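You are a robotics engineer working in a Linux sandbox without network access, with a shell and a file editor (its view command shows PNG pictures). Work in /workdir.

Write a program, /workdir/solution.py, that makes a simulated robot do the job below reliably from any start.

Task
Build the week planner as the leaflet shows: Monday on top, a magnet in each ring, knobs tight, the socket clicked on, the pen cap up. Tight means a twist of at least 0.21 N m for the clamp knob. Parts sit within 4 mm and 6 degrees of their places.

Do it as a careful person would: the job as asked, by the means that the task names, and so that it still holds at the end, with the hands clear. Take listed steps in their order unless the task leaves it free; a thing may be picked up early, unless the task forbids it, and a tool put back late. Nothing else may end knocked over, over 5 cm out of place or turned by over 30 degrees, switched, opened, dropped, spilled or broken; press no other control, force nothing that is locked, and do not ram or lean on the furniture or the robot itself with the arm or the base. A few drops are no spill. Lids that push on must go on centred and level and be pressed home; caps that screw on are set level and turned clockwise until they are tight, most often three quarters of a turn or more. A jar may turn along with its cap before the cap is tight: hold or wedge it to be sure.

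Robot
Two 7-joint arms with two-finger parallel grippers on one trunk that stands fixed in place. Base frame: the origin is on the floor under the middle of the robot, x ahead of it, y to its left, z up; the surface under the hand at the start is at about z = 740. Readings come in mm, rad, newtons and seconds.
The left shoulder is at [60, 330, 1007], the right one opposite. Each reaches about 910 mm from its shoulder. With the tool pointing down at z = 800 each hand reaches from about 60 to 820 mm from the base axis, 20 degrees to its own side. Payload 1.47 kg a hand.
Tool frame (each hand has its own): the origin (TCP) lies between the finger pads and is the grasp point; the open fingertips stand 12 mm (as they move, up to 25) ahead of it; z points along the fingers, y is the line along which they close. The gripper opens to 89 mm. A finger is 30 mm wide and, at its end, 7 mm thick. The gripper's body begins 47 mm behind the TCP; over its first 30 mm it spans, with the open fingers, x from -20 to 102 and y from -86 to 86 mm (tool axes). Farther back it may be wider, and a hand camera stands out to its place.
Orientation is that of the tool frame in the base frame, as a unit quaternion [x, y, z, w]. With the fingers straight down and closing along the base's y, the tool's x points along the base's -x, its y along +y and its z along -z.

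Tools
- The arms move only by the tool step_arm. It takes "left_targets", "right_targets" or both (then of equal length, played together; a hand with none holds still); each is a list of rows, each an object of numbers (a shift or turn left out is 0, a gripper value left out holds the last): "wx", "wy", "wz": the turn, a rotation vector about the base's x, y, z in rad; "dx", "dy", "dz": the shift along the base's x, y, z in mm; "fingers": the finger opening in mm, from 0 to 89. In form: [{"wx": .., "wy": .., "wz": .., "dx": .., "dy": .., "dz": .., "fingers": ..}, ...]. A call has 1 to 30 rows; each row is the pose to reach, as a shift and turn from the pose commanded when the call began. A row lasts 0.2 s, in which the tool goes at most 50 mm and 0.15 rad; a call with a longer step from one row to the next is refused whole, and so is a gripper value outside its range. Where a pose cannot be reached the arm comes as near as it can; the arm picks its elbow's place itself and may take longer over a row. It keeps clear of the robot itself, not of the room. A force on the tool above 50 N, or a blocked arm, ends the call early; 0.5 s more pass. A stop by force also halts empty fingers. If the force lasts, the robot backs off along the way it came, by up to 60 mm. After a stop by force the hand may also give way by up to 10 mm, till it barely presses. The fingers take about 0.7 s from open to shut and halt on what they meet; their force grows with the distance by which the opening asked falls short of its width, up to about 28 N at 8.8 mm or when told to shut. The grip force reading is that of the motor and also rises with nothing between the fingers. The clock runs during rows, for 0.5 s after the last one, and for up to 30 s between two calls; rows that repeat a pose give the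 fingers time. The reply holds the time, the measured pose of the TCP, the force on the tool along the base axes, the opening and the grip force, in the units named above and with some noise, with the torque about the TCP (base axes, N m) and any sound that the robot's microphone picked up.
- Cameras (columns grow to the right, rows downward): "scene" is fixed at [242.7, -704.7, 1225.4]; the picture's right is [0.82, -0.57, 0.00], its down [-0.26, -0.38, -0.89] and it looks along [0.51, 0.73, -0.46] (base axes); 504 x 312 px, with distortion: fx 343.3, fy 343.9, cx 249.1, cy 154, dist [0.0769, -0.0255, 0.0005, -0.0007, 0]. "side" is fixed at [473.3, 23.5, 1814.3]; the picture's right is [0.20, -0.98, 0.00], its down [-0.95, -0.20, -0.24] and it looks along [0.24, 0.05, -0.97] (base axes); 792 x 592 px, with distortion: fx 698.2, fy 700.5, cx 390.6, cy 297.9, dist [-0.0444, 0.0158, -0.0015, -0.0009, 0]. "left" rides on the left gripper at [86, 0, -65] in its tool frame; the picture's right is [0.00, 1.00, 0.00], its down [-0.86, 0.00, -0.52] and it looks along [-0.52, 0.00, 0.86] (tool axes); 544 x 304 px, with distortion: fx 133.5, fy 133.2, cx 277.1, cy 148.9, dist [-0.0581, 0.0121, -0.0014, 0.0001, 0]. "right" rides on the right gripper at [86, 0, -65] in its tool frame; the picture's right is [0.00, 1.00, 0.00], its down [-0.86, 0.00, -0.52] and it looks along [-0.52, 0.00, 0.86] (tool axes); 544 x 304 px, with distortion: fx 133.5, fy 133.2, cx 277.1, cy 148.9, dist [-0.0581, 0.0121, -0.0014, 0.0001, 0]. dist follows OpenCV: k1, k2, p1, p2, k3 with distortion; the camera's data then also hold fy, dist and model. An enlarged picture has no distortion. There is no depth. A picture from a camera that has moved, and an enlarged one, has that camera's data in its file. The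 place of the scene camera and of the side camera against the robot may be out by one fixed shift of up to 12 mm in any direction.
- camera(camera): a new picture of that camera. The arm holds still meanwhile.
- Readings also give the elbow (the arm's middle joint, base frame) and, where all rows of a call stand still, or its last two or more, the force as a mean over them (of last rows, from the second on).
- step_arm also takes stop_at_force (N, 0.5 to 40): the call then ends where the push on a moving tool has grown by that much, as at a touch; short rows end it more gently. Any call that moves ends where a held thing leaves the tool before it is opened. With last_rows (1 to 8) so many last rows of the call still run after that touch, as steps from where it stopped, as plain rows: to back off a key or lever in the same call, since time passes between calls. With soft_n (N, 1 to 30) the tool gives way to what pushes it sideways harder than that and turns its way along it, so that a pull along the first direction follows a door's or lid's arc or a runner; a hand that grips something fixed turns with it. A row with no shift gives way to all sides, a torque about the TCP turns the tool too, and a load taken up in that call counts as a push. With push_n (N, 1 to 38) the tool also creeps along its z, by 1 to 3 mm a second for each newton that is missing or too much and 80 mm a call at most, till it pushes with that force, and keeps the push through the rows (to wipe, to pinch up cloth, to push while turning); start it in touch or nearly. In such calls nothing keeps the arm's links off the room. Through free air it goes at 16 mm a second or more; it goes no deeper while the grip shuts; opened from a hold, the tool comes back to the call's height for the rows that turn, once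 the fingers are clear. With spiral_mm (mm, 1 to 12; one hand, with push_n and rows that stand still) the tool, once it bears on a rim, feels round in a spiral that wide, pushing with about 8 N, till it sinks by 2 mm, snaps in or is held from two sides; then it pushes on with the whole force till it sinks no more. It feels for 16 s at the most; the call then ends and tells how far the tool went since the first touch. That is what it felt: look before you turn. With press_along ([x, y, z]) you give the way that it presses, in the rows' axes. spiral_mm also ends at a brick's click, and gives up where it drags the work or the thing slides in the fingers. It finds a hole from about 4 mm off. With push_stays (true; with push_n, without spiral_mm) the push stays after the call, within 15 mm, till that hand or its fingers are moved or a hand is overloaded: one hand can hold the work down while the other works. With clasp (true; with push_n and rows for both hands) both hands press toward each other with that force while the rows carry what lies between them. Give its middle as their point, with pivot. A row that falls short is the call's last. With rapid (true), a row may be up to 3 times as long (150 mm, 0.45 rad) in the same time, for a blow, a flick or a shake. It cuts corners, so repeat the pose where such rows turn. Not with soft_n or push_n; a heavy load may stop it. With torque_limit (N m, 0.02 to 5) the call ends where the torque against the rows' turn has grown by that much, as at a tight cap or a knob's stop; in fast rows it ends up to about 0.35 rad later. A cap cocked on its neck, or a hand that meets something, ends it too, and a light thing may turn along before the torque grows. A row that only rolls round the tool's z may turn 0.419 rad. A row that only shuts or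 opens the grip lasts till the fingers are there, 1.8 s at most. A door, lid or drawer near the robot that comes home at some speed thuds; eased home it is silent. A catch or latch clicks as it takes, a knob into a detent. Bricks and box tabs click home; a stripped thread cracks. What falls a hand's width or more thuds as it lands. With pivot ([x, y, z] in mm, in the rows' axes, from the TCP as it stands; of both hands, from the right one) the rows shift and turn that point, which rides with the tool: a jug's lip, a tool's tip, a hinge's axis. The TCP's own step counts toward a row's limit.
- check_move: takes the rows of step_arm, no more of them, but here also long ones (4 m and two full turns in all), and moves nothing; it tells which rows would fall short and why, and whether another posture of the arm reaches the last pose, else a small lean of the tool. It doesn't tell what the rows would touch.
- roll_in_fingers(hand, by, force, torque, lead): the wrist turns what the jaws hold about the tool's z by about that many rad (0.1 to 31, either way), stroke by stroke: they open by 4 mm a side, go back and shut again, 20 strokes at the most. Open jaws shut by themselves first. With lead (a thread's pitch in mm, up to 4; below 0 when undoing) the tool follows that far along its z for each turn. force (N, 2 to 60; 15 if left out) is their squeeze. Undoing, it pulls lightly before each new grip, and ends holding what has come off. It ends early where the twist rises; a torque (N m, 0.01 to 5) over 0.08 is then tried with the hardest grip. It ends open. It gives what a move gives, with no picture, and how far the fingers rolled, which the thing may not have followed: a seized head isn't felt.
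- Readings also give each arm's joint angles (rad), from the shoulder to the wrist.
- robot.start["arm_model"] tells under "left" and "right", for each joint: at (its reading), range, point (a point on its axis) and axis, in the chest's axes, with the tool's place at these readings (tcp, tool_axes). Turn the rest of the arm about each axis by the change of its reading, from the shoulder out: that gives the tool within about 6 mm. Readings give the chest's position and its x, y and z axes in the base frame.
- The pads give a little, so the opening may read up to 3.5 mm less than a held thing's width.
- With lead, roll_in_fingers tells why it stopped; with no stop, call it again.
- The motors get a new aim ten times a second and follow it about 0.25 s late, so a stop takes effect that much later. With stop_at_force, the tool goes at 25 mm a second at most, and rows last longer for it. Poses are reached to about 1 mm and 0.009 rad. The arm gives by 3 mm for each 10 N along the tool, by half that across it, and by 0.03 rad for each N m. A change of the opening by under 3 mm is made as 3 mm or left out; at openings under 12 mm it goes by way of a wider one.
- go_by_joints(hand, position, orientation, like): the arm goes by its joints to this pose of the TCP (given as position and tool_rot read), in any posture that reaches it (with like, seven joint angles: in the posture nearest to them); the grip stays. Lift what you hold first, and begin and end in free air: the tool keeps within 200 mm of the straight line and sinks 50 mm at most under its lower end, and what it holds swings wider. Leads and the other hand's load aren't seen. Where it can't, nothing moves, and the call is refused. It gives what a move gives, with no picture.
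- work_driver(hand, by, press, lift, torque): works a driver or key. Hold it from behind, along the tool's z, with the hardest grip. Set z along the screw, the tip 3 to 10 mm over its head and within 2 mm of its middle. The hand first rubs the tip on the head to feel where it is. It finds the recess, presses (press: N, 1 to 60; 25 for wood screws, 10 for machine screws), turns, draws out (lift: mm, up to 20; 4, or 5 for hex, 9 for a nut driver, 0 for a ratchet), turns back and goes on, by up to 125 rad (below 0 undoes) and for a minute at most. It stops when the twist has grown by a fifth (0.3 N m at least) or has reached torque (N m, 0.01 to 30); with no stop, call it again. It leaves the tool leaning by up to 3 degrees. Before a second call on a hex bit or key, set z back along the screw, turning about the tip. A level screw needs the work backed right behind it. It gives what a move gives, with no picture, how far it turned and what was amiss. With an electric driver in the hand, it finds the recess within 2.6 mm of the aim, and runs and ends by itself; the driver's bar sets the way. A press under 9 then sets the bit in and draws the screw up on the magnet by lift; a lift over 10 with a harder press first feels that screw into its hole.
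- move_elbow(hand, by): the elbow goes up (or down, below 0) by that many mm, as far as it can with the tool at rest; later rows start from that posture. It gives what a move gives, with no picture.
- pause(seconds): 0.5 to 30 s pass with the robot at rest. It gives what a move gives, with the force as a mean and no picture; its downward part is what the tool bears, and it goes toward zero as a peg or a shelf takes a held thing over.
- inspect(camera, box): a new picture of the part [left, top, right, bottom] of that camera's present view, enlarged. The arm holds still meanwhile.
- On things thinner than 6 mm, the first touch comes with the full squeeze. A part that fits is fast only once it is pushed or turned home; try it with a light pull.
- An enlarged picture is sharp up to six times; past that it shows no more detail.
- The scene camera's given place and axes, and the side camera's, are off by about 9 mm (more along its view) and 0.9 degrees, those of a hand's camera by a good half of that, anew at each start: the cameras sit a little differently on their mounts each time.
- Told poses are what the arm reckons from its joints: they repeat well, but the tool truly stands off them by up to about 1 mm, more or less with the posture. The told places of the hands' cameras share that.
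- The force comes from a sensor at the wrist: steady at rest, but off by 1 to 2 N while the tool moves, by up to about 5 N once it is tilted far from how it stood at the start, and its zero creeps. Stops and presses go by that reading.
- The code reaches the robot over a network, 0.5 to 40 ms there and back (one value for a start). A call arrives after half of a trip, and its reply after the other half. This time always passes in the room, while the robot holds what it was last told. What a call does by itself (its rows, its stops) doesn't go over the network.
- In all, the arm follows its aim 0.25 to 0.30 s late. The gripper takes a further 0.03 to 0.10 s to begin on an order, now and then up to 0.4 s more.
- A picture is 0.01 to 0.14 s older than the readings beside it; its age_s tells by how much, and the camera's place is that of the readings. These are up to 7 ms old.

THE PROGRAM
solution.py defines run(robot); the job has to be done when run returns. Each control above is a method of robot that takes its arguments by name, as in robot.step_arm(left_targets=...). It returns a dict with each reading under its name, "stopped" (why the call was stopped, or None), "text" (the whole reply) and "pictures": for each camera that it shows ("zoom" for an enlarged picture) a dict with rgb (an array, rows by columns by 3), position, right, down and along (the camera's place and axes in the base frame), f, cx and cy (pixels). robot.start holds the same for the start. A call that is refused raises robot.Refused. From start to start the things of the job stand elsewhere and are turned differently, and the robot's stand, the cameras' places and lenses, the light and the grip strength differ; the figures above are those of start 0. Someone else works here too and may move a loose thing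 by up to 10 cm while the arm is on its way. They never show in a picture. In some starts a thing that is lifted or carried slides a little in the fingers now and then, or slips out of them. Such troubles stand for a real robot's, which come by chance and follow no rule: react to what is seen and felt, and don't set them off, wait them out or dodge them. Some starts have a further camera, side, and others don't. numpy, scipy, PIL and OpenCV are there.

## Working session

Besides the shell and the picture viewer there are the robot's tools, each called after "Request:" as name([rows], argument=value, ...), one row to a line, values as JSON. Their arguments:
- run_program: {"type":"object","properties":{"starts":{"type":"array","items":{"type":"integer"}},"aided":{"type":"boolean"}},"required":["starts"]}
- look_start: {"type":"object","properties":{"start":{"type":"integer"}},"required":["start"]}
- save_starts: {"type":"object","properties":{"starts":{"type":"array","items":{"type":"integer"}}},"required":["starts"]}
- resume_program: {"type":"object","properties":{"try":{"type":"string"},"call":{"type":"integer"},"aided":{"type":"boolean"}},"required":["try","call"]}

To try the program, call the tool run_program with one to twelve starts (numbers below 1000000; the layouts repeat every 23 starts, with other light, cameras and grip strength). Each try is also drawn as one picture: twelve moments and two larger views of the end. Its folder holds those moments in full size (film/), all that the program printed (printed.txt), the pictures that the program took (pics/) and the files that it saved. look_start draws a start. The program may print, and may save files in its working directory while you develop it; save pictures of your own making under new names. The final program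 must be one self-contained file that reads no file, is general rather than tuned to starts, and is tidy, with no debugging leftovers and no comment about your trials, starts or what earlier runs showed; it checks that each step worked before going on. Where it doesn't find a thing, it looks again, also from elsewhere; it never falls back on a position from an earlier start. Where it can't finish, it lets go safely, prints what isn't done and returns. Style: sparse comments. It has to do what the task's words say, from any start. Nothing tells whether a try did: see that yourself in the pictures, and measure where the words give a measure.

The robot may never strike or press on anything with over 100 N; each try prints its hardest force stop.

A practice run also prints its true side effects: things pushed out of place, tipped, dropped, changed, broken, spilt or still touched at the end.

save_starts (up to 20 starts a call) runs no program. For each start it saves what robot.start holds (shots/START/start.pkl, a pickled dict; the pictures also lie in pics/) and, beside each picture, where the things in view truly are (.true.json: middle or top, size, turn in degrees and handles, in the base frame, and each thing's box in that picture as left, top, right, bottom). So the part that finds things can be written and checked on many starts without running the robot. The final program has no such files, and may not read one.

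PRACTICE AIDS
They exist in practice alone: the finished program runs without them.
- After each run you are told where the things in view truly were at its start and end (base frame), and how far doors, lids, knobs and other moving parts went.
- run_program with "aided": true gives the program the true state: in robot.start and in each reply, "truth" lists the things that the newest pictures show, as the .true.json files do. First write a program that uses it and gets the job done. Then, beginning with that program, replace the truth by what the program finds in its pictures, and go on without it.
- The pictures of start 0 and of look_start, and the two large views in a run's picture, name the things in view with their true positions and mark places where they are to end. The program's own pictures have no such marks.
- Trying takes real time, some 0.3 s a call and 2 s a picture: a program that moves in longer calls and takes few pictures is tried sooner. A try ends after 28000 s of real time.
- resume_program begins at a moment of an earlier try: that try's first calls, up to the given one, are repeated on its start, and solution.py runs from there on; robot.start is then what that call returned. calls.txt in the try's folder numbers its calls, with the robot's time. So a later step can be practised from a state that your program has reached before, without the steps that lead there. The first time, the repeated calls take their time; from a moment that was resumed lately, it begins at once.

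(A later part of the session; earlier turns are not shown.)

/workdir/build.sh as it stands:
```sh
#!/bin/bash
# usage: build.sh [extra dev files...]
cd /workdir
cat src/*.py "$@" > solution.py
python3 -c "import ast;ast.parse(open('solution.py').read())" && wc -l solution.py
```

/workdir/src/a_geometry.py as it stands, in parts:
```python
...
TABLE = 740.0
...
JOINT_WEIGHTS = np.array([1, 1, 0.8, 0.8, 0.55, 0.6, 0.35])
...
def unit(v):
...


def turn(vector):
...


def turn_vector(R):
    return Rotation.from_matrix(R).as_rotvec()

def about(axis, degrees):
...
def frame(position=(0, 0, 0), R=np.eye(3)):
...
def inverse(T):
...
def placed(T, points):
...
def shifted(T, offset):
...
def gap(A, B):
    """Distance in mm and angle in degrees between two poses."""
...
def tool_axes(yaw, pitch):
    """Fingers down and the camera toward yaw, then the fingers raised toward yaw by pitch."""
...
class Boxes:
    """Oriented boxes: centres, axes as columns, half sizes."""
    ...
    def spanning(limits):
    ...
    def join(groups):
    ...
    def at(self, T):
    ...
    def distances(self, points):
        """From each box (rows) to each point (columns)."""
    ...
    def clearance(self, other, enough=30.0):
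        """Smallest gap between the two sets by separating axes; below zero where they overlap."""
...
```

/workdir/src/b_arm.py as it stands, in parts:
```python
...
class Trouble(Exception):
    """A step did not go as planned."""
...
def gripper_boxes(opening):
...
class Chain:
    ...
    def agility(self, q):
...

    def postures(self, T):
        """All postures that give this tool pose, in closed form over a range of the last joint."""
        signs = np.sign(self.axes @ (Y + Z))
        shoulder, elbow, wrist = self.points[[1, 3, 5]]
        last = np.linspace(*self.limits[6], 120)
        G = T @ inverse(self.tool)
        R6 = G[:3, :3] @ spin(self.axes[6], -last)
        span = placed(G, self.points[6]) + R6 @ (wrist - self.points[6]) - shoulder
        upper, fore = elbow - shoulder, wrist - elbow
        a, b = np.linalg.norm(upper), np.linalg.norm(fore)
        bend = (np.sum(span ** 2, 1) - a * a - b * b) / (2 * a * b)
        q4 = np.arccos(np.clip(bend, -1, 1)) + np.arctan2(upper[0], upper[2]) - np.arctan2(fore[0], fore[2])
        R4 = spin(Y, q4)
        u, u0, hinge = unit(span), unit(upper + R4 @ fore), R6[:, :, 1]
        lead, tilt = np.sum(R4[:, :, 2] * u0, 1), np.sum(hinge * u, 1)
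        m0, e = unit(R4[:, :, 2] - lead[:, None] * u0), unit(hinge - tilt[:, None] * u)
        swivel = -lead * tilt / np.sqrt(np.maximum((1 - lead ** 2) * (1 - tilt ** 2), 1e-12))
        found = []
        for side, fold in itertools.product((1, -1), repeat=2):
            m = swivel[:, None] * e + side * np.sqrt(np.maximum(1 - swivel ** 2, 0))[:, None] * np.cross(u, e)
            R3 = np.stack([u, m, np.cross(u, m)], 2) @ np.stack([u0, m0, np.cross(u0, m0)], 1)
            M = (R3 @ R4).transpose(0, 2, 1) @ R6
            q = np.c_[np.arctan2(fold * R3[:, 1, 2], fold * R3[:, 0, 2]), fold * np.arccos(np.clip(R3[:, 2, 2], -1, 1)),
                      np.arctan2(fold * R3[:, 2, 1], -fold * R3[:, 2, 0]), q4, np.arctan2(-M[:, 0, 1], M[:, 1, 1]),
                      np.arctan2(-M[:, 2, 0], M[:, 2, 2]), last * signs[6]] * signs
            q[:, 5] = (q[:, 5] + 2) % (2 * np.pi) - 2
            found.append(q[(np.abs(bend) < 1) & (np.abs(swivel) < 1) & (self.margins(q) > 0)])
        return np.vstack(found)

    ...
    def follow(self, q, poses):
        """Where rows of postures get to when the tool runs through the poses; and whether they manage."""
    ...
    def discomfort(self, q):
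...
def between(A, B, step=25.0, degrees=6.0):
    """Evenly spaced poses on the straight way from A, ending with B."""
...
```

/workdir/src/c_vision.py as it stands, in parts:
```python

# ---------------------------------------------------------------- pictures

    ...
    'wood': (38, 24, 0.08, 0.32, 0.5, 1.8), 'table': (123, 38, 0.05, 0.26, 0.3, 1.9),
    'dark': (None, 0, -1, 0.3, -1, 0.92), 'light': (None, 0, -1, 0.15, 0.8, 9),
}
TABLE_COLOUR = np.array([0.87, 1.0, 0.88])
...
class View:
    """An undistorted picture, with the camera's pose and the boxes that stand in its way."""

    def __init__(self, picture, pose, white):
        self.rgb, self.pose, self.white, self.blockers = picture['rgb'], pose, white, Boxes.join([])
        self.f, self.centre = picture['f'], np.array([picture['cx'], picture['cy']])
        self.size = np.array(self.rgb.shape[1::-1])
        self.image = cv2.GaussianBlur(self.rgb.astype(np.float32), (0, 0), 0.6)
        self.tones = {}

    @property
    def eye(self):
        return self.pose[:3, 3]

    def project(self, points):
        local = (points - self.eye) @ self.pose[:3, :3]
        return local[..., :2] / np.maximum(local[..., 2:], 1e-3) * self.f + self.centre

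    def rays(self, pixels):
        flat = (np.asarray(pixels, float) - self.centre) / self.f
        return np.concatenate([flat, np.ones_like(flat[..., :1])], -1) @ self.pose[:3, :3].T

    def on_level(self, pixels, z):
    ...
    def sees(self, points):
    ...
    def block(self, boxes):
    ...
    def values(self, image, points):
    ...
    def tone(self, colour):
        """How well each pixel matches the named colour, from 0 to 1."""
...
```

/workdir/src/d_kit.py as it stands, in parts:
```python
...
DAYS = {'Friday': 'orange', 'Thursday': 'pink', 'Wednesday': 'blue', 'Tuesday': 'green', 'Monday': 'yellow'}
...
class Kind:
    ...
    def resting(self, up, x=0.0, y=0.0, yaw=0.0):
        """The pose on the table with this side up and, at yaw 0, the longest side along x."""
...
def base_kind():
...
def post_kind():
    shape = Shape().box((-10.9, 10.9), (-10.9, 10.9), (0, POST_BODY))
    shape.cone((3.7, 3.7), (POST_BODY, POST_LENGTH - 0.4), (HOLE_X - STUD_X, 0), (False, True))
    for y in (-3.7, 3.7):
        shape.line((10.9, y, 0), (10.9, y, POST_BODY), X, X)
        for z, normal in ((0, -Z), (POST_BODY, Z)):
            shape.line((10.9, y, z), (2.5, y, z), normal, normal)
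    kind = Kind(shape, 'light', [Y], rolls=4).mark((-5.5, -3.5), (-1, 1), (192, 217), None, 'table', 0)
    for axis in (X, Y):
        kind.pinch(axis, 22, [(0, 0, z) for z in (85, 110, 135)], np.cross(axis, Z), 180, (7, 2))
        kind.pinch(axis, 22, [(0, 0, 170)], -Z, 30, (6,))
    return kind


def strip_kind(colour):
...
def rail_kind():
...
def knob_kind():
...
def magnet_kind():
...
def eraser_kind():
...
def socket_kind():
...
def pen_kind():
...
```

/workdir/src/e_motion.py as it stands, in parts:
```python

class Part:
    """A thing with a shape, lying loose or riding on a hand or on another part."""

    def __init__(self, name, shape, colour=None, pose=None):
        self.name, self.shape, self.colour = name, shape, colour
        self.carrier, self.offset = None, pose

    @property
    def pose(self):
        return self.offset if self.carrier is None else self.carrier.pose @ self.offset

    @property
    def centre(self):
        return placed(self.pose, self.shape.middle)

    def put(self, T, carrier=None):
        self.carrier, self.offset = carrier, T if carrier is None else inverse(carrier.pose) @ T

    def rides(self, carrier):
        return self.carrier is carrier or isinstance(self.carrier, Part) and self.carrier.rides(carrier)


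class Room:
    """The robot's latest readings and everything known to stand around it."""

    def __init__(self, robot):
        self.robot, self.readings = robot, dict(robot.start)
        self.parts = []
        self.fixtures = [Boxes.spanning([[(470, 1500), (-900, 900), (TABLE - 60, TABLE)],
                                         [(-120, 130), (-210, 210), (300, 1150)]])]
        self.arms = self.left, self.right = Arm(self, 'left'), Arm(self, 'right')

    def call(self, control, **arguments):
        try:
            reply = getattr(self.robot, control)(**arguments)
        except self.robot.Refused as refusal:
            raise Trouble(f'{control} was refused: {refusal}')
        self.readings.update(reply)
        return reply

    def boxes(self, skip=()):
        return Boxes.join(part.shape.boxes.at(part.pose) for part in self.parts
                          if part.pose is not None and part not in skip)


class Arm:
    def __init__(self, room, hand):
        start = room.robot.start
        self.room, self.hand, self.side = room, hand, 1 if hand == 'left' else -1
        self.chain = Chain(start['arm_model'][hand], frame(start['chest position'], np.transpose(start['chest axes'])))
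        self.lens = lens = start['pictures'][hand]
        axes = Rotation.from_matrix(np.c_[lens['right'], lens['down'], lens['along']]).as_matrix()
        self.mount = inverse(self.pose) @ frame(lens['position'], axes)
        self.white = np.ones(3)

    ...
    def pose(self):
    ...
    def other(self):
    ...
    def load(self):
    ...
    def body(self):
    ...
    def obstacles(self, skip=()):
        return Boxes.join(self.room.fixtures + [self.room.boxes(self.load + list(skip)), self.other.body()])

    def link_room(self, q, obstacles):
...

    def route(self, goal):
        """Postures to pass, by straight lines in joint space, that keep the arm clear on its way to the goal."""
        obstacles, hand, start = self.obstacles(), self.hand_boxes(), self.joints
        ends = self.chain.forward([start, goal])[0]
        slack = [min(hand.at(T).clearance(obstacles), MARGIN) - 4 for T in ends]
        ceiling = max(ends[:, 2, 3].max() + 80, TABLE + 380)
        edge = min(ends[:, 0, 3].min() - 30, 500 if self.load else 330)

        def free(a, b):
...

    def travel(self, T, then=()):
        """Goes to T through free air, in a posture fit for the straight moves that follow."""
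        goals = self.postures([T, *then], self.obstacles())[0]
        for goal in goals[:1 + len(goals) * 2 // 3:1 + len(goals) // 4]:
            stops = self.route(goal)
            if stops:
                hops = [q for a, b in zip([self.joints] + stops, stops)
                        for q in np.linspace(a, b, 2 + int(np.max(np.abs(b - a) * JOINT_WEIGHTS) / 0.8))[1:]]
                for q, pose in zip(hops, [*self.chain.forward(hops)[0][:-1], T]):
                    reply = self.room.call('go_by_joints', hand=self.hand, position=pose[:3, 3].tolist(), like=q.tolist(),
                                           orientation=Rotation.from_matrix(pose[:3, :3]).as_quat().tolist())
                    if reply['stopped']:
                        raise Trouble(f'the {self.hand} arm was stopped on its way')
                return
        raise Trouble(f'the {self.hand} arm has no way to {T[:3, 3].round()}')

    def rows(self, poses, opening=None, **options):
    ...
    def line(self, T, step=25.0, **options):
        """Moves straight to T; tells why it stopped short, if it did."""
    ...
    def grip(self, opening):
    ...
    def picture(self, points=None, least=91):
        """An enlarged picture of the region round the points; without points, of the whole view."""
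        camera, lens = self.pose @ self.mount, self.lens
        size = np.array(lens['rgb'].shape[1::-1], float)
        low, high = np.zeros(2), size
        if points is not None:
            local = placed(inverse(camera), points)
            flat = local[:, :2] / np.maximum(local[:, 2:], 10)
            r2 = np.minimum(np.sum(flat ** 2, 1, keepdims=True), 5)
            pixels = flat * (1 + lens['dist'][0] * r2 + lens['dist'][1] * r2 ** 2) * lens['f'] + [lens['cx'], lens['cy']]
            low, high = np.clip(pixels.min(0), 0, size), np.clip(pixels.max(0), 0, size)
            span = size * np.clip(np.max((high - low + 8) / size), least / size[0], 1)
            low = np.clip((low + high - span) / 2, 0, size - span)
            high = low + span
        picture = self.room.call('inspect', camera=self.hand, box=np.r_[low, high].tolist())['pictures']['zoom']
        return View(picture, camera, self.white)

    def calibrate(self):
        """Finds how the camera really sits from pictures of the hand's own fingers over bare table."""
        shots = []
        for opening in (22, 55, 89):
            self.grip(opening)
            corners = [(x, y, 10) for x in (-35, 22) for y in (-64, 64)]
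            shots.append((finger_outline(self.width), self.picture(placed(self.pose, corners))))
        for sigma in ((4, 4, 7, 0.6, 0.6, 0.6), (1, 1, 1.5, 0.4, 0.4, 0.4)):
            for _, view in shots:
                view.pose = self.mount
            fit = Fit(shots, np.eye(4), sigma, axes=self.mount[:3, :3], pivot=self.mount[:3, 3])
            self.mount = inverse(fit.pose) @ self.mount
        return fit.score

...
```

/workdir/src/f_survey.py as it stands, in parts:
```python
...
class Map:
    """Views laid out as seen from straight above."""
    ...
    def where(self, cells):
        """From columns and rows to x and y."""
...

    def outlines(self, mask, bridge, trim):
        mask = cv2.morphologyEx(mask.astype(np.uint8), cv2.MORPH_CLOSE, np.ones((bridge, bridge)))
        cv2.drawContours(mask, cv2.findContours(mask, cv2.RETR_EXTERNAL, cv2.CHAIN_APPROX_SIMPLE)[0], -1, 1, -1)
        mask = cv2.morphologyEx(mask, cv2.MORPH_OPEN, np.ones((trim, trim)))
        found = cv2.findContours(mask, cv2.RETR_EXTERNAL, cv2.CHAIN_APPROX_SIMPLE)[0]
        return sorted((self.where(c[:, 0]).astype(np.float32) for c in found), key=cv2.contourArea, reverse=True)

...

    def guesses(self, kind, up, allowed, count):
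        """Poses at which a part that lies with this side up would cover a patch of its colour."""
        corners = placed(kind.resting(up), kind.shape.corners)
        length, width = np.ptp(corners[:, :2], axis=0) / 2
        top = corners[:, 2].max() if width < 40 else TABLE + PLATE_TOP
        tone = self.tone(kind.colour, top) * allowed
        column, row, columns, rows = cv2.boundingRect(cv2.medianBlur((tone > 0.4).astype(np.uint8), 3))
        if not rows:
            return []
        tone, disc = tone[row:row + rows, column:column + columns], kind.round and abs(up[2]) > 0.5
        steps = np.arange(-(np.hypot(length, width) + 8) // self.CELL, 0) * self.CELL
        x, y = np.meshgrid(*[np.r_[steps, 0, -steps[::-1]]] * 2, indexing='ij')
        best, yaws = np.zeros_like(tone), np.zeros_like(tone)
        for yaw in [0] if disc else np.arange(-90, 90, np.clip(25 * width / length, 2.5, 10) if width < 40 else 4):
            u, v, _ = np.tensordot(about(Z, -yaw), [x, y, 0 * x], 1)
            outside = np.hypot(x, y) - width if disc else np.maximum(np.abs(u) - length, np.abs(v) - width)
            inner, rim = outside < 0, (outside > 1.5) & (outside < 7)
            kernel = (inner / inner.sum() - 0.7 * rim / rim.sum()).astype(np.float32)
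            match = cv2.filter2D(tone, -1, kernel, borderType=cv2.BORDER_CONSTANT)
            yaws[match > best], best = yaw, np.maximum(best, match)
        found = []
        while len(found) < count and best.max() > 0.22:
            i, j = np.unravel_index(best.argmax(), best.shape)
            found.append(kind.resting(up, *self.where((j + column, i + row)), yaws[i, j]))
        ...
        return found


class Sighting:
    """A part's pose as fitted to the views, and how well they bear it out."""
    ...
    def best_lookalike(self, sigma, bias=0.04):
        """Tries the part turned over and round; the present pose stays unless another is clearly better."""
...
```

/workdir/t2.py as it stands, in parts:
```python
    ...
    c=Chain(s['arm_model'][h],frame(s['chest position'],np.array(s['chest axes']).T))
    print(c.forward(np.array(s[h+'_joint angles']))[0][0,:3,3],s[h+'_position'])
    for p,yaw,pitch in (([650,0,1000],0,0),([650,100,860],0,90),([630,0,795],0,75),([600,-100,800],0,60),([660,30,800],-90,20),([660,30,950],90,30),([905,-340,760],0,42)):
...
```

```bash
cd /workdir && python3 - <<'EOF'
p='/workdir/src/c_vision.py'; s=open(p).read()
s=s.replace("'light': (None, 0, -1, 0.15, 0.8, 9),","'light': (None, 0, -1, 0.15, 0.8, 9), 'grey': (None, 0, -1, 0.3, -1, 9),")
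open(p,'w').write(s)
p='/workdir/src/d_kit.py'; s=open(p).read()
s=s.replace("(192, 217), None, 'table', 0)","(192, 217), None, 'grey')")
open(p,'w').write(s)
p='/workdir/src/f_survey.py'; s=open(p).read()
a=s.index("    def outlines("); b=s.index("    def guesses(")
s=s[:a]+'''    def largest(self, mask):
        """The places of the cells in the mask's largest patch."""
        count, labels, stats, _ = cv2.connectedComponentsWithStats(mask.astype(np.uint8))
        cells = np.argwhere(labels == 1 + stats[1:, cv2.CC_STAT_AREA].argmax()) if count > 1 else np.zeros((0, 2))
        return self.where(cells[:, ::-1])

    def table_edge(self):
        band = self.tone('table')[:, np.abs(self.YS) < 450] > 0.5
        return float(np.median(self.XS[band.argmax(0)][band.any(0)]))

    def leaflet(self):
        """The boxes that the leaflet stands in, leaning back from its front edge."""
        cells = self.largest((self.tone('light') > 0.5) & (self.XS[:, None] > 790) & (np.abs(self.YS) < 560))
        if len(cells) < 1000:
            return Boxes.join([])
        front = cells[np.unique(cells[:, 1], return_index=True)[1]]
        lines = [(np.polyfit(*pair.T[::-1], 1)) for pair in map(np.array, itertools.combinations(front[::9], 2))]
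        edge = max((front[np.abs(np.polyval(line, front[:, 1]) - front[:, 0]) < 3] for line in lines
                    if abs(line[0]) < 0.6), key=len)
        (_, a), (_, b), line = edge[0], edge[-1], np.polyfit(edge[:, 1], edge[:, 0], 1)
        T = frame((np.polyval(line, (a + b) / 2), (a + b) / 2, TABLE), about(Z, -np.degrees(np.arctan(line[0]))))
        half = (b - a) / T[0, 0] / 2 + 8
        return Boxes.spanning([[(0.3 * z - 6, 300), (-half, half), (z, z + 80)] for z in range(0, 320, 80)]).at(T)

    def rack(self, edge):
        """The box round the low wooden rack that the strips stand in."""
        wood = ((self.tone('wood', TABLE + 4) > 0.5) & (self.XS[:, None] > edge + 10)).astype(np.uint8)
        wood = cv2.morphologyEx(wood, cv2.MORPH_OPEN, np.ones((3, 3)))
        cells = self.largest(cv2.morphologyEx(wood, cv2.MORPH_CLOSE, np.ones((15, 15))))
        if len(cells) < 500:
            return Boxes.join([])
        (x, y), (length, width), yaw = cv2.minAreaRect(cells.astype(np.float32))
        limits = [(-length / 2 - 3, length / 2 + 3), (-width / 2 - 3, width / 2 + 3), (0, 17)]
        return Boxes.spanning(limits).at(frame((x, y, TABLE), about(Z, yaw)))

'''+s[b:]
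s=s.replace("[(np.polyfit(*pair.T[::-1], 1)) for","[np.polyfit(*pair.T[::-1], 1) for")
open(p,'w').write(s)

p='/workdir/src/e_motion.py'; s=open(p).read()
s=s.replace('''    def __init__(self, name, shape, colour=None, pose=None):
        self.name, self.shape, self.colour = name, shape, colour
        self.carrier, self.offset = None, pose
''','''    def __init__(self, name, kind):
        self.name, self.kind, self.shape = name, kind, kind.shape
        self.carrier = self.offset = None
''')
s=s.replace('''    def put(self, T, carrier=None):''','''    @property
    def boxes(self):
        return self.shape.boxes.at(self.pose)

    def put(self, T, carrier=None):''')
s=s.replace('''Boxes.join(part.shape.boxes.at(part.pose) for part in self.parts
                          if part.pose is not None and part not in skip)''','''Boxes.join(part.boxes for part in self.parts if part.pose is not None and part not in skip)''')
s=s.replace('''        self.fixtures = [Boxes.spanning([[(470, 1500), (-900, 900), (TABLE - 60, TABLE)],
                                         [(-120, 130), (-210, 210), (300, 1150)]])]''','''        self.fixtures = {'table': Boxes.spanning([(470, 1500), (-900, 900), (TABLE - 60, TABLE)]),
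                         'trunk': Boxes.spanning([(-120, 130), (-210, 210), (300, 1150)]),
                         'leaflet': Boxes.spanning([(820, 1200), (-400, 400), (TABLE, TABLE + 320)]),
                         'rack': Boxes.spanning([(490, 950), (-600, 600), (TABLE, TABLE + 50)])}''')
s=s.replace("Boxes.join(self.room.fixtures + [self.room.boxes(self.load + list(skip)), self.other.body()])","Boxes.join([*self.room.fixtures.values(), self.room.boxes(self.load + list(skip)), self.other.body()])")
a=s.index("    def postures(self"); b=s.index("    def route(self")
s=s[:a]+'''    def postures(self, poses, obstacles, count=40):
        """Postures at the first pose from which the tool can run on through the others, and their costs."""
        q = self.chain.postures(poses[0])
        if not len(q):
            return q, np.zeros(0)
        order = np.argsort(self.chain.discomfort(q))[:1 + len(q) * 3 // 4]
        way = [T for A, B in zip(poses, poses[1:]) for T in between(A, B, 35)]
        trail, good = self.chain.follow(q[order[::1 + len(order) // count]], poses[:1] + way)
        flat, shape = trail.reshape(-1, 7), trail.shape[:2]
        good &= self.link_room(flat, obstacles).reshape(shape).min(1) > 8
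        good &= self.chain.agility(flat).reshape(shape).min(1) > (0.045 if way else 0)
        return trail[good, 0], self.chain.discomfort(flat).reshape(shape).max(1)[good]

'''+s[b:]
s=s.replace('''    def travel(self, T, then=()):
        """Goes to T through free air, in a posture fit for the straight moves that follow."""
        goals = self.postures([T, *then], self.obstacles())[0]
''','''    def travel(self, T, then=(), like=None, opening=None):
        """Goes to T through free air, in a posture fit for the straight moves that follow."""
        goals, costs = self.postures([T, *then], self.obstacles())
        goals = goals[np.argsort(costs + effort(goals, self.joints if like is None else like))]
''')
s=s.replace('''                        raise Trouble(f'the {self.hand} arm was stopped on its way')
                return
''','''                        raise Trouble(f'the {self.hand} arm was stopped on its way')
                return self.rows([self.pose], opening)
''')
s=s.replace('''class Part:''','''def effort(q, other):
    return 0.4 * np.linalg.norm((q - other) * JOINT_WEIGHTS, axis=-1)


class Part:''',1)
s=s.replace("        return View(picture, camera, self.white)\n","        return View(picture, camera, self.white).block(Boxes.join([gripper_boxes(self.width).at(self.pose), self.other.body()]))\n")
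s=s.replace('''                view.pose = self.mount
''','''                view.pose, view.blockers = self.mount, Boxes.join([])
''')
open(p,'w').write(s)
p='/workdir/src/b_arm.py'; s=open(p).read()
open(p,'w').write(s)
EOF
cat > src/g_plan.py <<'EOF'


# ---------------------------------------------------------------- planning how to hold things

HOVER = 60.0


def backed(tool, distance=HOVER):
    return shifted(tool, -distance * tool[:3, 2])


class Spot:
    """Where a part is met: the poses that serve equally, and the straight way out of there."""

    def __init__(self, poses, lift=45 * Z, midair=False):
        self.poses, self.lift, self.midair = poses, lift, midair
        self.known = {}


class Berth:
    """One arm's way to take or leave a part at a spot with one hold."""

    def __init__(self, arm, hold, spot, pose, opening):
        self.arm, self.hold, self.spot, self.pose, self.opening = arm, hold, spot, pose, opening
        self.postures, self.costs, self.like = None, None, None

    @property
    def tool(self):
        return self.pose @ self.hold.tool


class Planner:
    """Finds holds, and stops on the way, with which a part gets from where it is to where it belongs."""

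    def __init__(self, room, part, ignore=()):
        self.room, self.part = room, part
        skip = [other for other in room.parts if other is part or other.rides(part) or other in ignore]
        self.obstacles = Boxes.join([*room.fixtures.values(), room.boxes(skip)])

    def opening(self, hold, tool, lift):
        """The widest opening with which the hand comes and goes untouched, and the room that it has."""
        shut = gripper_boxes(hold.width)
        if any(shut.at(shifted(tool, lift * s)).clearance(self.obstacles, 5) < 1 for s in (0, 0.3, 0.6, 1)):
            return None, 0
        for spare in (20, 13, 8):
            opening = min(hold.width + spare, 89)
            hand = gripper_boxes(opening)
            room = min(hand.at(backed(tool, s)).clearance(self.obstacles, 9) for s in (0, 12, 30, HOVER))
            if room > 1 + spare / 8:
                return opening, min(room, spare / 2)
        return None, 0

    def berth(self, arm, hold, spot):
        """The cheapest way for this arm to meet the part at the spot with this hold, if there is any."""
        if (arm, hold) not in spot.known:
            tools = [pose @ hold.tool for pose in spot.poses]
            stretch = [np.linalg.norm(backed(tool, 247)[:3, 3] - arm.chain.points[1]) for tool in tools]
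            found, tried = [], 0
            for i in np.argsort(np.abs(np.array(stretch) - 470)):
                tool = tools[i]
                if stretch[i] > 715 or tool[2, 2] > 0.3 or len(found) > 2 or tried > 5:
                    continue
                opening, room = self.opening(hold, tool, spot.lift)
                if opening is not None:
                    berth, tried = Berth(arm, hold, spot, spot.poses[i], opening), tried + 1
                    berth.postures, costs = arm.postures([tool, shifted(tool, spot.lift), backed(tool)], self.obstacles, 10)
                    berth.costs = costs + 2 / (room + 1)
                    found += [berth] * bool(len(costs))
            spot.known[arm, hold] = min(found, key=lambda b: b.costs.min(), default=None)
        return spot.known[arm, hold]

    def legs(self, start, end, arms, holds, enough=5):
        """Carries from start to end as (cost, berth to take, berth to leave), cheapest first."""
        found = []
        for hold in sorted(holds, key=lambda h: h.cost):
            if len(found) >= enough and hold.cost > found[-1][1].hold.cost + 0.01 or len(found) >= 3 * enough:
                break
            for arm in arms:
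                first, second = (start, end) if len(start.poses) < len(end.poses) or start.known else (end, start)
                if self.berth(arm, hold, first) and self.berth(arm, hold, second):
                    take, leave = self.berth(arm, hold, start), self.berth(arm, hold, end)
                    costs = (take.costs[:, None] + leave.costs + effort(take.postures[:, None], leave.postures)
                             + 0.5 * effort(take.postures, arm.joints)[:, None])
                    take.like = take.postures[costs.min(1).argmin()]
                    found.append((costs.min() + hold.cost, take, leave))
        return sorted(found, key=lambda leg: leg[0])

    def usable(self, spot, arms, holds, limit=40):
        """The cheapest holds with which some arm can meet the part at the spot."""
        good = (hold for hold in sorted(holds, key=lambda h: h.cost) if any(self.berth(arm, hold, spot) for arm in arms))
        return list(itertools.islice(good, limit))

    def relay(self, start, stops, end, arms, holds):
        """The first of two carries by way of one of the stops; in midair the other hand takes over."""
        outward, onward = self.usable(start, arms, holds), self.usable(end, self.room.arms, self.part.kind.holds)
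        found = []
        for stop in stops if outward and onward else ():
            firsts = self.legs(start, stop, arms, outward, 3)
            pairs = [(a, b) for b in (self.legs(stop, end, self.room.arms, onward, 3) if firsts else ())
                     for a in firsts if not stop.midair or self.apart(a[2], b[1])]
            if pairs:
                found.append(min(pairs, key=lambda pair: pair[0][0] + pair[1][0]))
            if len(found) >= 4:
                break
        return min(found, key=lambda pair: pair[0][0] + pair[1][0], default=[None])[0]

    @staticmethod
    def apart(giver, taker):
        hands = [Boxes.join(gripper_boxes(b.opening).at(backed(b.tool, s)) for s in (0, HOVER)) for b in (giver, taker)]
        wrists = np.linalg.norm(backed(giver.tool, 230)[:3, 3] - backed(taker.tool, 230)[:3, 3])
        return giver.arm is not taker.arm and wrists > 230 and hands[0].clearance(hands[1]) > 14
EOF
cat > src/h_handling.py <<'EOF'


# ---------------------------------------------------------------- looking, taking and setting down

STATIONS = (('left', 600, 340), ('right', 610, -300), ('right', 600, 30))
SPARE_STATIONS = (('left', 520, 560), ('right', 520, -540), ('left', 540, 120), ('right', 690, -380))


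def grown(part, T, margin):
    low, high = part.shape.low - margin, part.shape.high + margin
    return placed(T, list(itertools.product(*zip(low, high))))


class Handler:
    """Keeps track of the parts and moves them about."""

    def __init__(self, room):
        self.room, self.edge, self.reserved = room, 500.0, Boxes.join([])

    def start(self):
        for arm in self.room.arms:
            for x, y in ((600, 330), (640, 470), (680, 200)):
                arm.travel(frame((x, y * arm.side, TABLE + 250), tool_axes(0, 30)))
                if arm.calibrate() > 0.7:
                    break
            else:
                raise Trouble(f'the {arm.hand} camera does not show its fingers clearly')
            view = arm.picture()
            ground = np.array([(x, y, TABLE) for x in range(520, 860, 8) for y in range(-560, 560, 8)])
            arm.white = np.median(view.values(view.image, ground[view.sees(ground)]), 0) / TABLE_COLOUR
        self.survey(first=True)

    def overview(self, stations):
        views = []
        for hand, x, y in stations:
            arm = getattr(self.room, hand)
            try:
                self.make_way(arm.other, np.array([x, y, TABLE + 280]))
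                arm.travel(frame((x, y, TABLE + 280), tool_axes(0, 30)), opening=89)
            except Trouble:
                continue
            tall = self.room.boxes(part for part in self.room.parts if part.carrier is None)
            for near, far in ((x - 110, x + 220), (x + 190, x + 520)):
                view = arm.picture([(near, y - 290, TABLE), (far, y + 290, TABLE)])
                views.append(view.block(Boxes.join([view.blockers, tall])))
        return views

    def survey(self, first=False):
        """Finds all loose parts afresh, from further stations if need be."""
        loose = [part for part in self.room.parts if part.carrier is None and (first or part is not self.room.parts[0])]
        views = self.overview(STATIONS)
        if first:
            chart = Map(views)
            self.edge = chart.table_edge()
            self.room.fixtures.update(leaflet=chart.leaflet(), rack=chart.rack(self.edge))
        if not self.identify(loose, views):
            self.identify(loose, views + self.overview(SPARE_STATIONS))

    def identify(self, parts, views):
        chart, former = Map(views), {part: part.pose for part in parts}
        ground = np.stack(np.broadcast_arrays(chart.XS[:, None], chart.YS, TABLE + 1), -1)
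        behind = self.room.fixtures['leaflet'].distances(ground.reshape(-1, 3)).min(0, initial=99) < 1
        allowed = ~behind.reshape(ground.shape[:2]) & (ground[..., 0] > self.edge) & (np.abs(ground[..., 1]) < 650)
        for part in parts:
            part.put(None)
        for kind in dict.fromkeys(part.kind for part in parts):
            wanted = [part for part in parts if part.kind is kind]
            guesses = [T for up in kind.ups for T in chart.guesses(kind, up, allowed, len(wanted) + 2)]
            sightings = [self.sight(kind, T, views) for T in guesses]
            for sighting in sorted(sightings, key=lambda s: -s.quality):
                if wanted and sighting.quality > 0.33 and self.room.boxes().clearance(kind.shape.boxes.at(sighting.pose)) > -5:
                    centre = placed(sighting.pose, kind.shape.middle)
                    part = min(wanted, key=lambda p: 999 if former[p] is None else np.linalg.norm(former[p][:3, 3] - centre))
                    likely = former[part] if former[part] is not None else frame(R=about(Z, -90))
                    sighting.pose = min((sighting.pose @ flip for flip in kind.lookalikes), key=lambda T: gap(T, likely)[1])
                    sighting = Sighting(kind, sighting.pose, sighting.views, (2, 2, 1, 0, 0, 1))
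                    part.put(sighting.best_lookalike((2, 2, 1, 0, 0, 1)).pose)
                    wanted.remove(part)
        return all(part.pose is not None for part in parts)

    @staticmethod
    def sight(kind, T, views):
        corners = placed(T, kind.shape.corners[::3])
        def sharpness(view):
            return view.sees(corners).mean() ** 3 * view.f / np.sum((view.eye - corners.mean(0)) ** 2)
        return Sighting(kind, T, sorted(views, key=sharpness)[-2:], (5, 5, 2, 0, 0, 4))

    def make_way(self, arm, point, distance=330):
        """Sends an idle arm off to its own side if it is near the point."""
        if not arm.load and (arm.body().distances(point[None]).min() < distance - 120 or arm.pose[1, 3] * arm.side < 200):
            self.park(arm)

    def park(self, arm):
        arm.travel(frame((430, 520 * arm.side, TABLE + 270), tool_axes(0, 20)))

    def view_of(self, arm, part, margin=12, points=None):
        view = arm.picture(grown(part, part.pose, margin) if points is None else points)
        return view.block(Boxes.join([view.blockers, self.room.boxes([part]), self.room.fixtures['rack']]))

    def look_at(self, arm, part):
        """Measures a part that is about to be taken; fails if it is no longer there."""
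        views = [self.view_of(arm, part, 18)]
        midair = part.carrier is not None
        sigma = (3, 3, 3, 2, 2, 2) if midair else (4, 4, 1.5, 0.3, 0.3, 3)
        sighting = Sighting(part.kind, part.pose, views, sigma)
        if sighting.quality < 0.35:
            raise Trouble(f'the {part.name} is not where it was')
        part.put(sighting.pose, part.carrier)
        return sighting

    def look_in_hand(self, arm, part):
        tool = arm.pose
        sighting = Sighting(part.kind, part.pose, [self.view_of(arm, part)], (2.5, 0.3, 2.5, 0.3, 2.5, 0.3),
                            tool[:3, :3], tool[:3, 3])
        if sighting.quality > 0.35:
            part.put(sighting.pose, arm)
        return sighting

    def take(self, part, berth):
        arm, hold, giver = berth.arm, berth.hold, part.carrier
        part.put(berth.pose, giver)
        self.make_way(arm.other, berth.tool[:3, 3])
        arm.travel(backed(berth.tool), [berth.tool, shifted(berth.tool, berth.spot.lift)], berth.like, berth.opening)
        self.look_at(arm, part)
        tool = part.pose @ hold.tool
        if arm.line(backed(tool, 35)) or arm.line(tool, 5, stop_at_force=8):
            arm.line(backed(tool))
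            raise Trouble(f'something is in the way of the {part.name}')
        arm.grip(max(hold.width - 12, 0))
        if not hold.width - 4.5 < arm.width < hold.width + 2.5 or arm.width < 2:
            arm.grip(berth.opening)
            arm.line(backed(tool))
            raise Trouble(f'the {part.name} is not between the fingers')
        part.put(arm.pose @ inverse(hold.tool), arm)
        arm.held_width = arm.width
        if isinstance(giver, Arm):
            giver.grip(min(giver.width + 16, 89))
            giver.line(backed(giver.pose))
        else:
            arm.line(shifted(arm.pose, berth.spot.lift), 15)
        self.look_in_hand(arm, part)

    def carry(self, part, berth):
        """Brings the held part to where its straight way into the spot begins."""
        arm = berth.arm
        tool = berth.pose @ inverse(part.offset)
        self.make_way(arm.other, tool[:3, 3])
        arm.travel(shifted(tool, berth.spot.lift), [tool, backed(tool)])
        self.look_in_hand(arm, part)

    def let_go(self, arm, part, opening, carrier=None):
        part.put(part.pose, carrier)
        arm.grip(opening)
        arm.line(backed(arm.pose), 20)

    def set_down(self, part, berth):
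        arm = berth.arm
        tool = berth.pose @ inverse(part.offset)
        arm.line(shifted(tool, 5 * Z), 15)
        arm.line(shifted(tool, -1.5 * Z), 1, stop_at_force=6)
        self.let_go(arm, part, berth.opening)
        part.put(berth.pose)

    def free_spots(self, part, near, ups, yaws):
        """Clear places on the table, nearest first to each of the given points in turn."""
        taken = Boxes.join([self.room.boxes([part]), self.reserved, self.room.fixtures['leaflet'], self.room.fixtures['rack']])
        grid = np.array([(x, y) for x in np.arange(self.edge + 40, 800, 20) for y in range(-560, 580, 20)])
        for (up, yaw), point in itertools.product(itertools.product(ups, yaws), near):
            for x, y in grid[np.argsort(np.linalg.norm(grid - point, axis=1))[:250]]:
                T = part.kind.resting(up, x, y, yaw)
                if placed(T, part.shape.corners)[:, 0].min() > self.edge + 22 and part.shape.boxes.at(T).clearance(taken) > 27:
                    yield Spot(self.here(part, T).poses)
                    break

    @staticmethod
    def here(part, T=None):
        T = part.pose if T is None else T
        spins = part.kind.spins if part.kind.round else part.kind.spins[:1]
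        if part.kind.round and abs(T[2, 2]) < 0.8:
            side = unit(np.cross(T[:3, 2], Z))
            T, spins = frame(T[:3, 3], np.c_[np.cross(side, T[:3, 2]), side, T[:3, 2]]), spins[::6]
        return Spot([T @ spin for spin in spins])
EOF
cat > src/i_job.py <<'EOF'


# ---------------------------------------------------------------- the job

class Job(Handler):
    def __init__(self, robot):
        super().__init__(Room(robot))
        self.base, self.rail = Part('base', base_kind()), Part('head rail', rail_kind())
        self.posts = self.several('post', post_kind(), 2)
        self.strips = [Part(f'{day} strip', strip_kind(colour)) for day, colour in DAYS.items()]
        self.knobs, self.magnets = self.several('knob', knob_kind(), 2), self.several('magnet', magnet_kind(), 5)
        self.eraser, self.socket = Part('eraser', eraser_kind()), Part('socket', socket_kind())
        self.pen = Part('pen', pen_kind())
        self.room.parts = [self.base, self.rail, *self.posts, *self.strips, self.pen, self.socket, *self.magnets,
                           self.eraser, *self.knobs]

    @staticmethod
    def several(name, kind, count):
        return [Part(name, kind) for _ in range(count)]
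EOF
cat > probes/log.py <<'EOF'


import pickle, os, time, traceback
LOG = []
_out = open('dev.txt', 'w')
np.set_printoptions(suppress=True, linewidth=200, precision=2, legacy='1.25')
CALLS = [0]
def say(*a):
    print(f'[{CALLS[0]}]', *a, file=_out); _out.flush()
def xyz(T): return np.r_[T[:3,3],np.degrees(turn_vector(T[:3,:3]))]
_call = Room.call
def call(self, control, **k):
    try: r = _call(self, control, **k)
    except Trouble as e:
        say('REFUSED', control, {a: np.round(b, 2) for a, b in k.items() if a in ('position', 'like')}, self.readings.get(k.get('hand', 'left') + '_joint angles'), str(e)[:200]); CALLS[0] += 1; raise
    CALLS[0] += 1
    extra = [l for l in r['text'].split('\n') if not l.startswith(('t:', 'left_', 'right_', 'chest'))] if control not in ('inspect', 'camera') else []
    if r.get('stopped') or extra: say('  ~', control, r.get('stopped'), ' | '.join(extra)[:300])
    return r
Room.call = call
_picture = Arm.picture
def picture(self, points=None, least=91):
    v = _picture(self, points, least); v.index = len(LOG)
    LOG.append(dict(rgb=v.rgb, f=v.f, cx=v.centre[0], cy=v.centre[1], pose=v.pose, tool=self.pose, hand=self.hand, w=self.width, tag=TAG[0], mount=self.mount, white=self.white, call=CALLS[0], fits=[], view=v))
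    return v
Arm.picture = picture
_sighting = Sighting.__init__
def sighting(self, kind, guess, views, sigma, *a, **k):
    _sighting(self, kind, guess, views, sigma, *a, **k)
    if not QUIET[0]:
        name = NAMES.get(id(kind))
        for v in views: LOG[v.index]['fits'].append((name, guess, self.pose, sigma, a))
        say('  see', name, [v.index for v in views], 'q %.2f n %d mm %.2f' % (self.quality, self.fit.count, self.mismatch), 'd', placed(self.pose, kind.shape.middle) - placed(guess, kind.shape.middle), np.degrees(turn_vector(self.pose[:3,:3] @ guess[:3,:3].T)))
Sighting.__init__ = sighting
QUIET, NAMES, TAG = [False], {}, ['']
_identify = Handler.identify
def identify(self, parts, views):
    QUIET[0] = True; t0 = time.time()
    try: return _identify(self, parts, views)
    finally:
        QUIET[0] = False
        say('identify', [v.index for v in views], round(time.time() - t0, 1), '; '.join(f'{p.name} ' + ('MISSING' if p.pose is None else str(p.centre.round().astype(int))) for p in parts))
Handler.identify = identify
def save():
    for p in LOG: p['blockers'] = vars(p.pop('view').blockers)
    pickle.dump(LOG, open('log.pkl', 'wb'))
def cube(c, r): return np.array(c) + r * np.array(list(itertools.product((-1, 1), repeat=3)))
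def plain(job, v):
    if isinstance(v, Part): return ('@part', job.room.parts.index(v))
    if isinstance(v, Arm): return ('@arm', v.hand)
    if isinstance(v, Boxes): return ('@boxes', vars(v))
    if isinstance(v, dict): return {k: plain(job, x) for k, x in v.items()}
    if isinstance(v, list): return [plain(job, x) for x in v]
    return v
def live(job, v):
    if isinstance(v, tuple) and len(v) == 2 and isinstance(v[0], str) and v[0][0] == '@':
        return job.room.parts[v[1]] if v[0] == '@part' else getattr(job.room, v[1]) if v[0] == '@arm' else Boxes(**v[1])
    if isinstance(v, dict): return {k: live(job, x) for k, x in v.items()}
    if isinstance(v, list): return [live(job, x) for x in v]
    return v
def state(job):
    drop = ('room', 'robot', 'kind', 'shape', 'chain', 'lens', 'readings', 'arms', 'steps', 'hold')
    return [(o, {k: v for k, v in vars(o).items() if k not in drop}) for o in [job, job.room, *job.room.arms, *job.room.parts]]
def checkpoint(job, name):
    st = {k: v for k, v in START[0].items() if k != 'truth'}
    pickle.dump((CALLS[0], st, {k: v for k, v in job.room.readings.items() if k not in ('pictures', 'truth')}, [plain(job, d) for o, d in state(job)]), open(f'ck_{CALLS[0]}.pkl', 'wb'))
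    say('CHECKPOINT', name, CALLS[0], 't', job.room.readings['t'], 'real', round(time.time() - T0))
START, T0 = [None], time.time()
def make_job(robot, resume=None):
    if resume:
        CALLS[0], st, readings, states = pickle.load(open(f'/workdir/runs/{resume[0]}/ck_{resume[1]}.pkl', 'rb'))
        class Shim:
            start = st
            def __getattr__(s, n): return getattr(robot, n)
        job = Job(Shim()); START[0] = st
        job.room.readings.update(readings); job.room.readings.update(robot.start)
        for (o, _), d in zip(state(job), states): vars(o).update(live(job, d))
    else:
        job = Job(robot); START[0] = robot.start
    NAMES.update({id(p.kind): i for i, p in enumerate(job.room.parts)}); NAMES.update({id(p.kind): p.name.split()[-1] if 'strip' not in p.name else p.kind.colour for p in job.room.parts})
    return job
def run(robot):
    try: main(robot)
    except Exception: say(traceback.format_exc()); print(traceback.format_exc()[-600:])
    finally: save()
EOF
cat > probes/p11.py <<'EOF'
def main(robot):
    job = make_job(robot); job.start(); checkpoint(job, 'survey')
    say(job.edge, {k: (b.centres[0], b.halves[0]) for k, b in job.room.fixtures.items() if k in ('leaflet', 'rack') and len(b.centres)})
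EOF
./build.sh probes/log.py probes/p11.py
```

```text
1427 solution.py
```

Request:
run_program(starts=[0,4,7,8])

```text
start 0: the program ran to its end; ended at 28 s after 32 calls; force stops 0; side effects: none; picture: runs/011_start0/film.png
truly, at the start (base frame, mm): planner base middle [698.0, 77.0, 760.0], turned -81.0 degrees; grooved post middle [729.0, -130.0, 751.0], turned -76.0 degrees; grooved post middle [659.0, -221.0, 751.0], turned -94.0 degrees; head rail middle [656.0, -276.0, 750.0], turned -3.0 degrees; day strip middle [716.0, 355.0, 759.0], turned -90.0 degrees; pin magnet middle [548.0, 205.0, 751.0], turned -91.0 degrees; day strip middle [537.0, 368.0, 755.0], turned -92.0 degrees; pin magnet middle [584.0, 122.0, 751.0], turned -78.0 degrees; day strip middle [758.0, 366.0, 759.0], turned -84.0 degrees; pin magnet middle [530.0, 45.0, 751.0], turned -82.0 degrees; day strip middle [609.0, 347.0, 759.0], turned -74.0 degrees; pin magnet middle [587.0, 61.0, 751.0], turned -53.0 degrees; day strip middle [665.0, 370.0, 759.0], turned -90.0 degrees; pin magnet middle [557.0, -29.0, 751.0], turned -122.0 degrees; planner pen middle [825.0, 320.0, 751.0], turned -180.0 degrees; mini eraser middle [911.0, -341.0, 753.0], turned -33.0 degrees
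truly, at the end (base frame, mm): planner base middle [698.0, 77.0, 760.0], turned -81.0 degrees; grooved post middle [729.0, -130.0, 751.0], turned -76.0 degrees; grooved post middle [659.0, -221.0, 751.0], turned -94.0 degrees; head rail middle [656.0, -276.0, 750.0], turned -3.0 degrees; day strip middle [716.0, 355.0, 759.0], turned -90.0 degrees; pin magnet middle [548.0, 205.0, 751.0], turned -91.0 degrees; day strip middle [537.0, 368.0, 755.0], turned -92.0 degrees; pin magnet middle [584.0, 122.0, 751.0], turned -78.0 degrees; day strip middle [758.0, 366.0, 759.0], turned -84.0 degrees; pin magnet middle [530.0, 45.0, 751.0], turned -82.0 degrees; day strip middle [609.0, 347.0, 759.0], turned -74.0 degrees; pin magnet middle [587.0, 61.0, 751.0], turned -53.0 degrees; day strip middle [665.0, 370.0, 759.0], turned -90.0 degrees; pin magnet middle [557.0, -29.0, 751.0], turned -122.0 degrees; planner pen middle [825.0, 320.0, 751.0], turned -180.0 degrees; mini eraser middle [911.0, -341.0, 753.0], turned -33.0 degrees

start 4: the program ran to its end; ended at 38 s after 36 calls; force stops 0; side effects: none; picture: runs/011_start4/film.png
truly, at the start (base frame, mm): planner base middle [733.0, 80.0, 760.0], turned -95.0 degrees; grooved post middle [625.0, -131.0, 751.0], turned -104.0 degrees; grooved post middle [671.0, -219.0, 751.0], turned -84.0 degrees; head rail middle [726.0, -279.0, 750.0], turned -2.0 degrees; day strip middle [716.0, 355.0, 759.0], turned -90.0 degrees; pin magnet middle [525.0, 154.0, 751.0], turned -60.0 degrees; day strip middle [538.0, 365.0, 755.0], turned -98.0 degrees; pin magnet middle [603.0, 189.0, 751.0], turned -99.0 degrees; day strip middle [771.0, 364.0, 755.0], turned -88.0 degrees; pin magnet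 middle [600.0, 6.0, 751.0], turned -52.0 degrees; day strip middle [629.0, 351.0, 759.0], turned -88.0 degrees; pin magnet middle [516.0, -43.0, 751.0], turned -99.0 degrees; day strip middle [680.0, 355.0, 759.0], turned -90.0 degrees; pin magnet middle [599.0, -50.0, 751.0], turned -113.0 degrees; planner pen middle [825.0, 320.0, 751.0], turned -180.0 degrees; mini eraser middle [897.0, -353.0, 753.0], turned -17.0 degrees
truly, at the end (base frame, mm): planner base middle [733.0, 80.0, 760.0], turned -95.0 degrees; grooved post middle [625.0, -131.0, 751.0], turned -104.0 degrees; grooved post middle [671.0, -219.0, 751.0], turned -84.0 degrees; head rail middle [726.0, -279.0, 750.0], turned -2.0 degrees; day strip middle [716.0, 355.0, 759.0], turned -90.0 degrees; pin magnet middle [525.0, 154.0, 751.0], turned -60.0 degrees; day strip middle [538.0, 365.0, 755.0], turned -98.0 degrees; pin magnet middle [603.0, 189.0, 751.0], turned -99.0 degrees; day strip middle [771.0, 364.0, 755.0], turned -88.0 degrees; pin magnet middle [600.0, 6.0, 751.0], turned -52.0 degrees; day strip middle [629.0, 351.0, 759.0], turned -88.0 degrees; pin magnet middle [516.0, -43.0, 751.0], turned -99.0 degrees; day strip middle [680.0, 355.0, 759.0], turned -90.0 degrees; pin magnet middle [599.0, -50.0, 751.0], turned -113.0 degrees; planner pen middle [825.0, 320.0, 751.0], turned -180.0 degrees; mini eraser middle [897.0, -353.0, 753.0], turned -17.0 degrees
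Traceback (most recent call last):
  File "solution.py", line 1422, in run
    try: main(robot)
         ~~~~^^^^^^^
  File "solution.py", line 1426, in main
    job = make_job(robot); job.start(); checkpoint(job, 'survey')
                           ~~~~~~~~~^^
  File "solution.py", line 1165, in start
    raise Trouble(f'the {arm.hand} camera does not show its fingers clearly')
<run_path>.Trouble: the right camera does not show its fingers clearly

start 7: the program ran to its end; ended at 60 s after 56 calls; force stops 0; side effects: none; picture: runs/011_start7/film.png
truly, at the start (base frame, mm): planner base middle [699.0, 53.0, 760.0], turned -115.0 degrees; grooved post middle [714.0, -154.0, 751.0], turned -82.0 degrees; grooved post middle [696.0, -228.0, 751.0], turned -89.0 degrees; head rail middle [666.0, -284.0, 750.0], turned 4.0 degrees; day strip middle [729.0, 360.0, 759.0], turned -90.0 degrees; pin magnet middle [559.0, 146.0, 751.0], turned -70.0 degrees; day strip middle [553.0, 373.0, 755.0], turned -90.0 degrees; pin magnet middle [531.0, 94.0, 751.0], turned -107.0 degrees; day strip middle [787.0, 340.0, 743.0], turned -91.0 degrees; pin magnet middle [531.0, 46.0, 751.0], turned -88.0 degrees; day strip middle [573.0, 353.0, 743.0], turned -90.0 degrees; pin magnet middle [555.0, -9.0, 751.0], turned -87.0 degrees; day strip middle [671.0, 333.0, 759.0], turned -105.0 degrees; pin magnet middle [535.0, -97.0, 751.0], turned -76.0 degrees; planner pen middle [825.0, 320.0, 751.0], turned -180.0 degrees; mini eraser middle [879.0, -278.0, 753.0], turned -8.0 degrees
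truly, at the end (base frame, mm): planner base middle [699.0, 53.0, 760.0], turned -115.0 degrees; grooved post middle [714.0, -154.0, 751.0], turned -82.0 degrees; grooved post middle [696.0, -228.0, 751.0], turned -89.0 degrees; head rail middle [666.0, -284.0, 750.0], turned 4.0 degrees; day strip middle [729.0, 360.0, 759.0], turned -90.0 degrees; pin magnet middle [559.0, 146.0, 751.0], turned -70.0 degrees; day strip middle [553.0, 373.0, 755.0], turned -90.0 degrees; pin magnet middle [531.0, 94.0, 751.0], turned -107.0 degrees; day strip middle [787.0, 340.0, 743.0], turned -91.0 degrees; pin magnet middle [531.0, 46.0, 751.0], turned -88.0 degrees; day strip middle [573.0, 353.0, 743.0], turned -90.0 degrees; pin magnet middle [555.0, -9.0, 751.0], turned -87.0 degrees; day strip middle [671.0, 333.0, 759.0], turned -105.0 degrees; pin magnet middle [535.0, -97.0, 751.0], turned -76.0 degrees; planner pen middle [825.0, 320.0, 751.0], turned -180.0 degrees; mini eraser middle [879.0, -278.0, 753.0], turned -8.0 degrees

start 8: the program ran to its end; ended at 61 s after 55 calls; force stops 0; side effects: none; picture: runs/011_start8/film.png
truly, at the start (base frame, mm): planner base middle [712.0, 63.0, 760.0], turned -103.0 degrees; grooved post middle [620.0, -153.0, 751.0], turned -86.0 degrees; grooved post middle [701.0, -216.0, 751.0], turned -86.0 degrees; head rail middle [674.0, -272.0, 750.0], turned 0.0 degrees; day strip middle [716.0, 355.0, 759.0], turned -90.0 degrees; pin magnet middle [596.0, 131.0, 751.0], turned -82.0 degrees; day strip middle [556.0, 355.0, 755.0], turned -92.0 degrees; pin magnet middle [543.0, 140.0, 751.0], turned -94.0 degrees; day strip middle [859.0, 355.0, 755.0], turned -90.0 degrees; pin magnet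 middle [555.0, 70.0, 751.0], turned -84.0 degrees; day strip middle [520.0, 284.0, 755.0], turned -90.0 degrees; pin magnet middle [535.0, 16.0, 751.0], turned -63.0 degrees; day strip middle [642.0, 356.0, 759.0], turned -74.0 degrees; pin magnet middle [538.0, -41.0, 751.0], turned -76.0 degrees; planner pen middle [825.0, 320.0, 751.0], turned -180.0 degrees; mini eraser middle [867.0, -357.0, 753.0], turned 23.0 degrees
truly, at the end (base frame, mm): planner base middle [712.0, 63.0, 760.0], turned -103.0 degrees; grooved post middle [620.0, -153.0, 751.0], turned -86.0 degrees; grooved post middle [701.0, -216.0, 751.0], turned -86.0 degrees; head rail middle [674.0, -272.0, 750.0], turned 0.0 degrees; day strip middle [716.0, 355.0, 759.0], turned -90.0 degrees; pin magnet middle [596.0, 131.0, 751.0], turned -82.0 degrees; day strip middle [556.0, 355.0, 755.0], turned -92.0 degrees; pin magnet middle [543.0, 140.0, 751.0], turned -94.0 degrees; day strip middle [859.0, 355.0, 755.0], turned -90.0 degrees; pin magnet middle [555.0, 70.0, 751.0], turned -84.0 degrees; day strip middle [520.0, 284.0, 755.0], turned -90.0 degrees; pin magnet middle [535.0, 16.0, 751.0], turned -63.0 degrees; day strip middle [642.0, 356.0, 759.0], turned -74.0 degrees; pin magnet middle [538.0, -41.0, 751.0], turned -76.0 degrees; planner pen middle [825.0, 320.0, 751.0], turned -180.0 degrees; mini eraser middle [867.0, -357.0, 753.0], turned 23.0 degrees
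```

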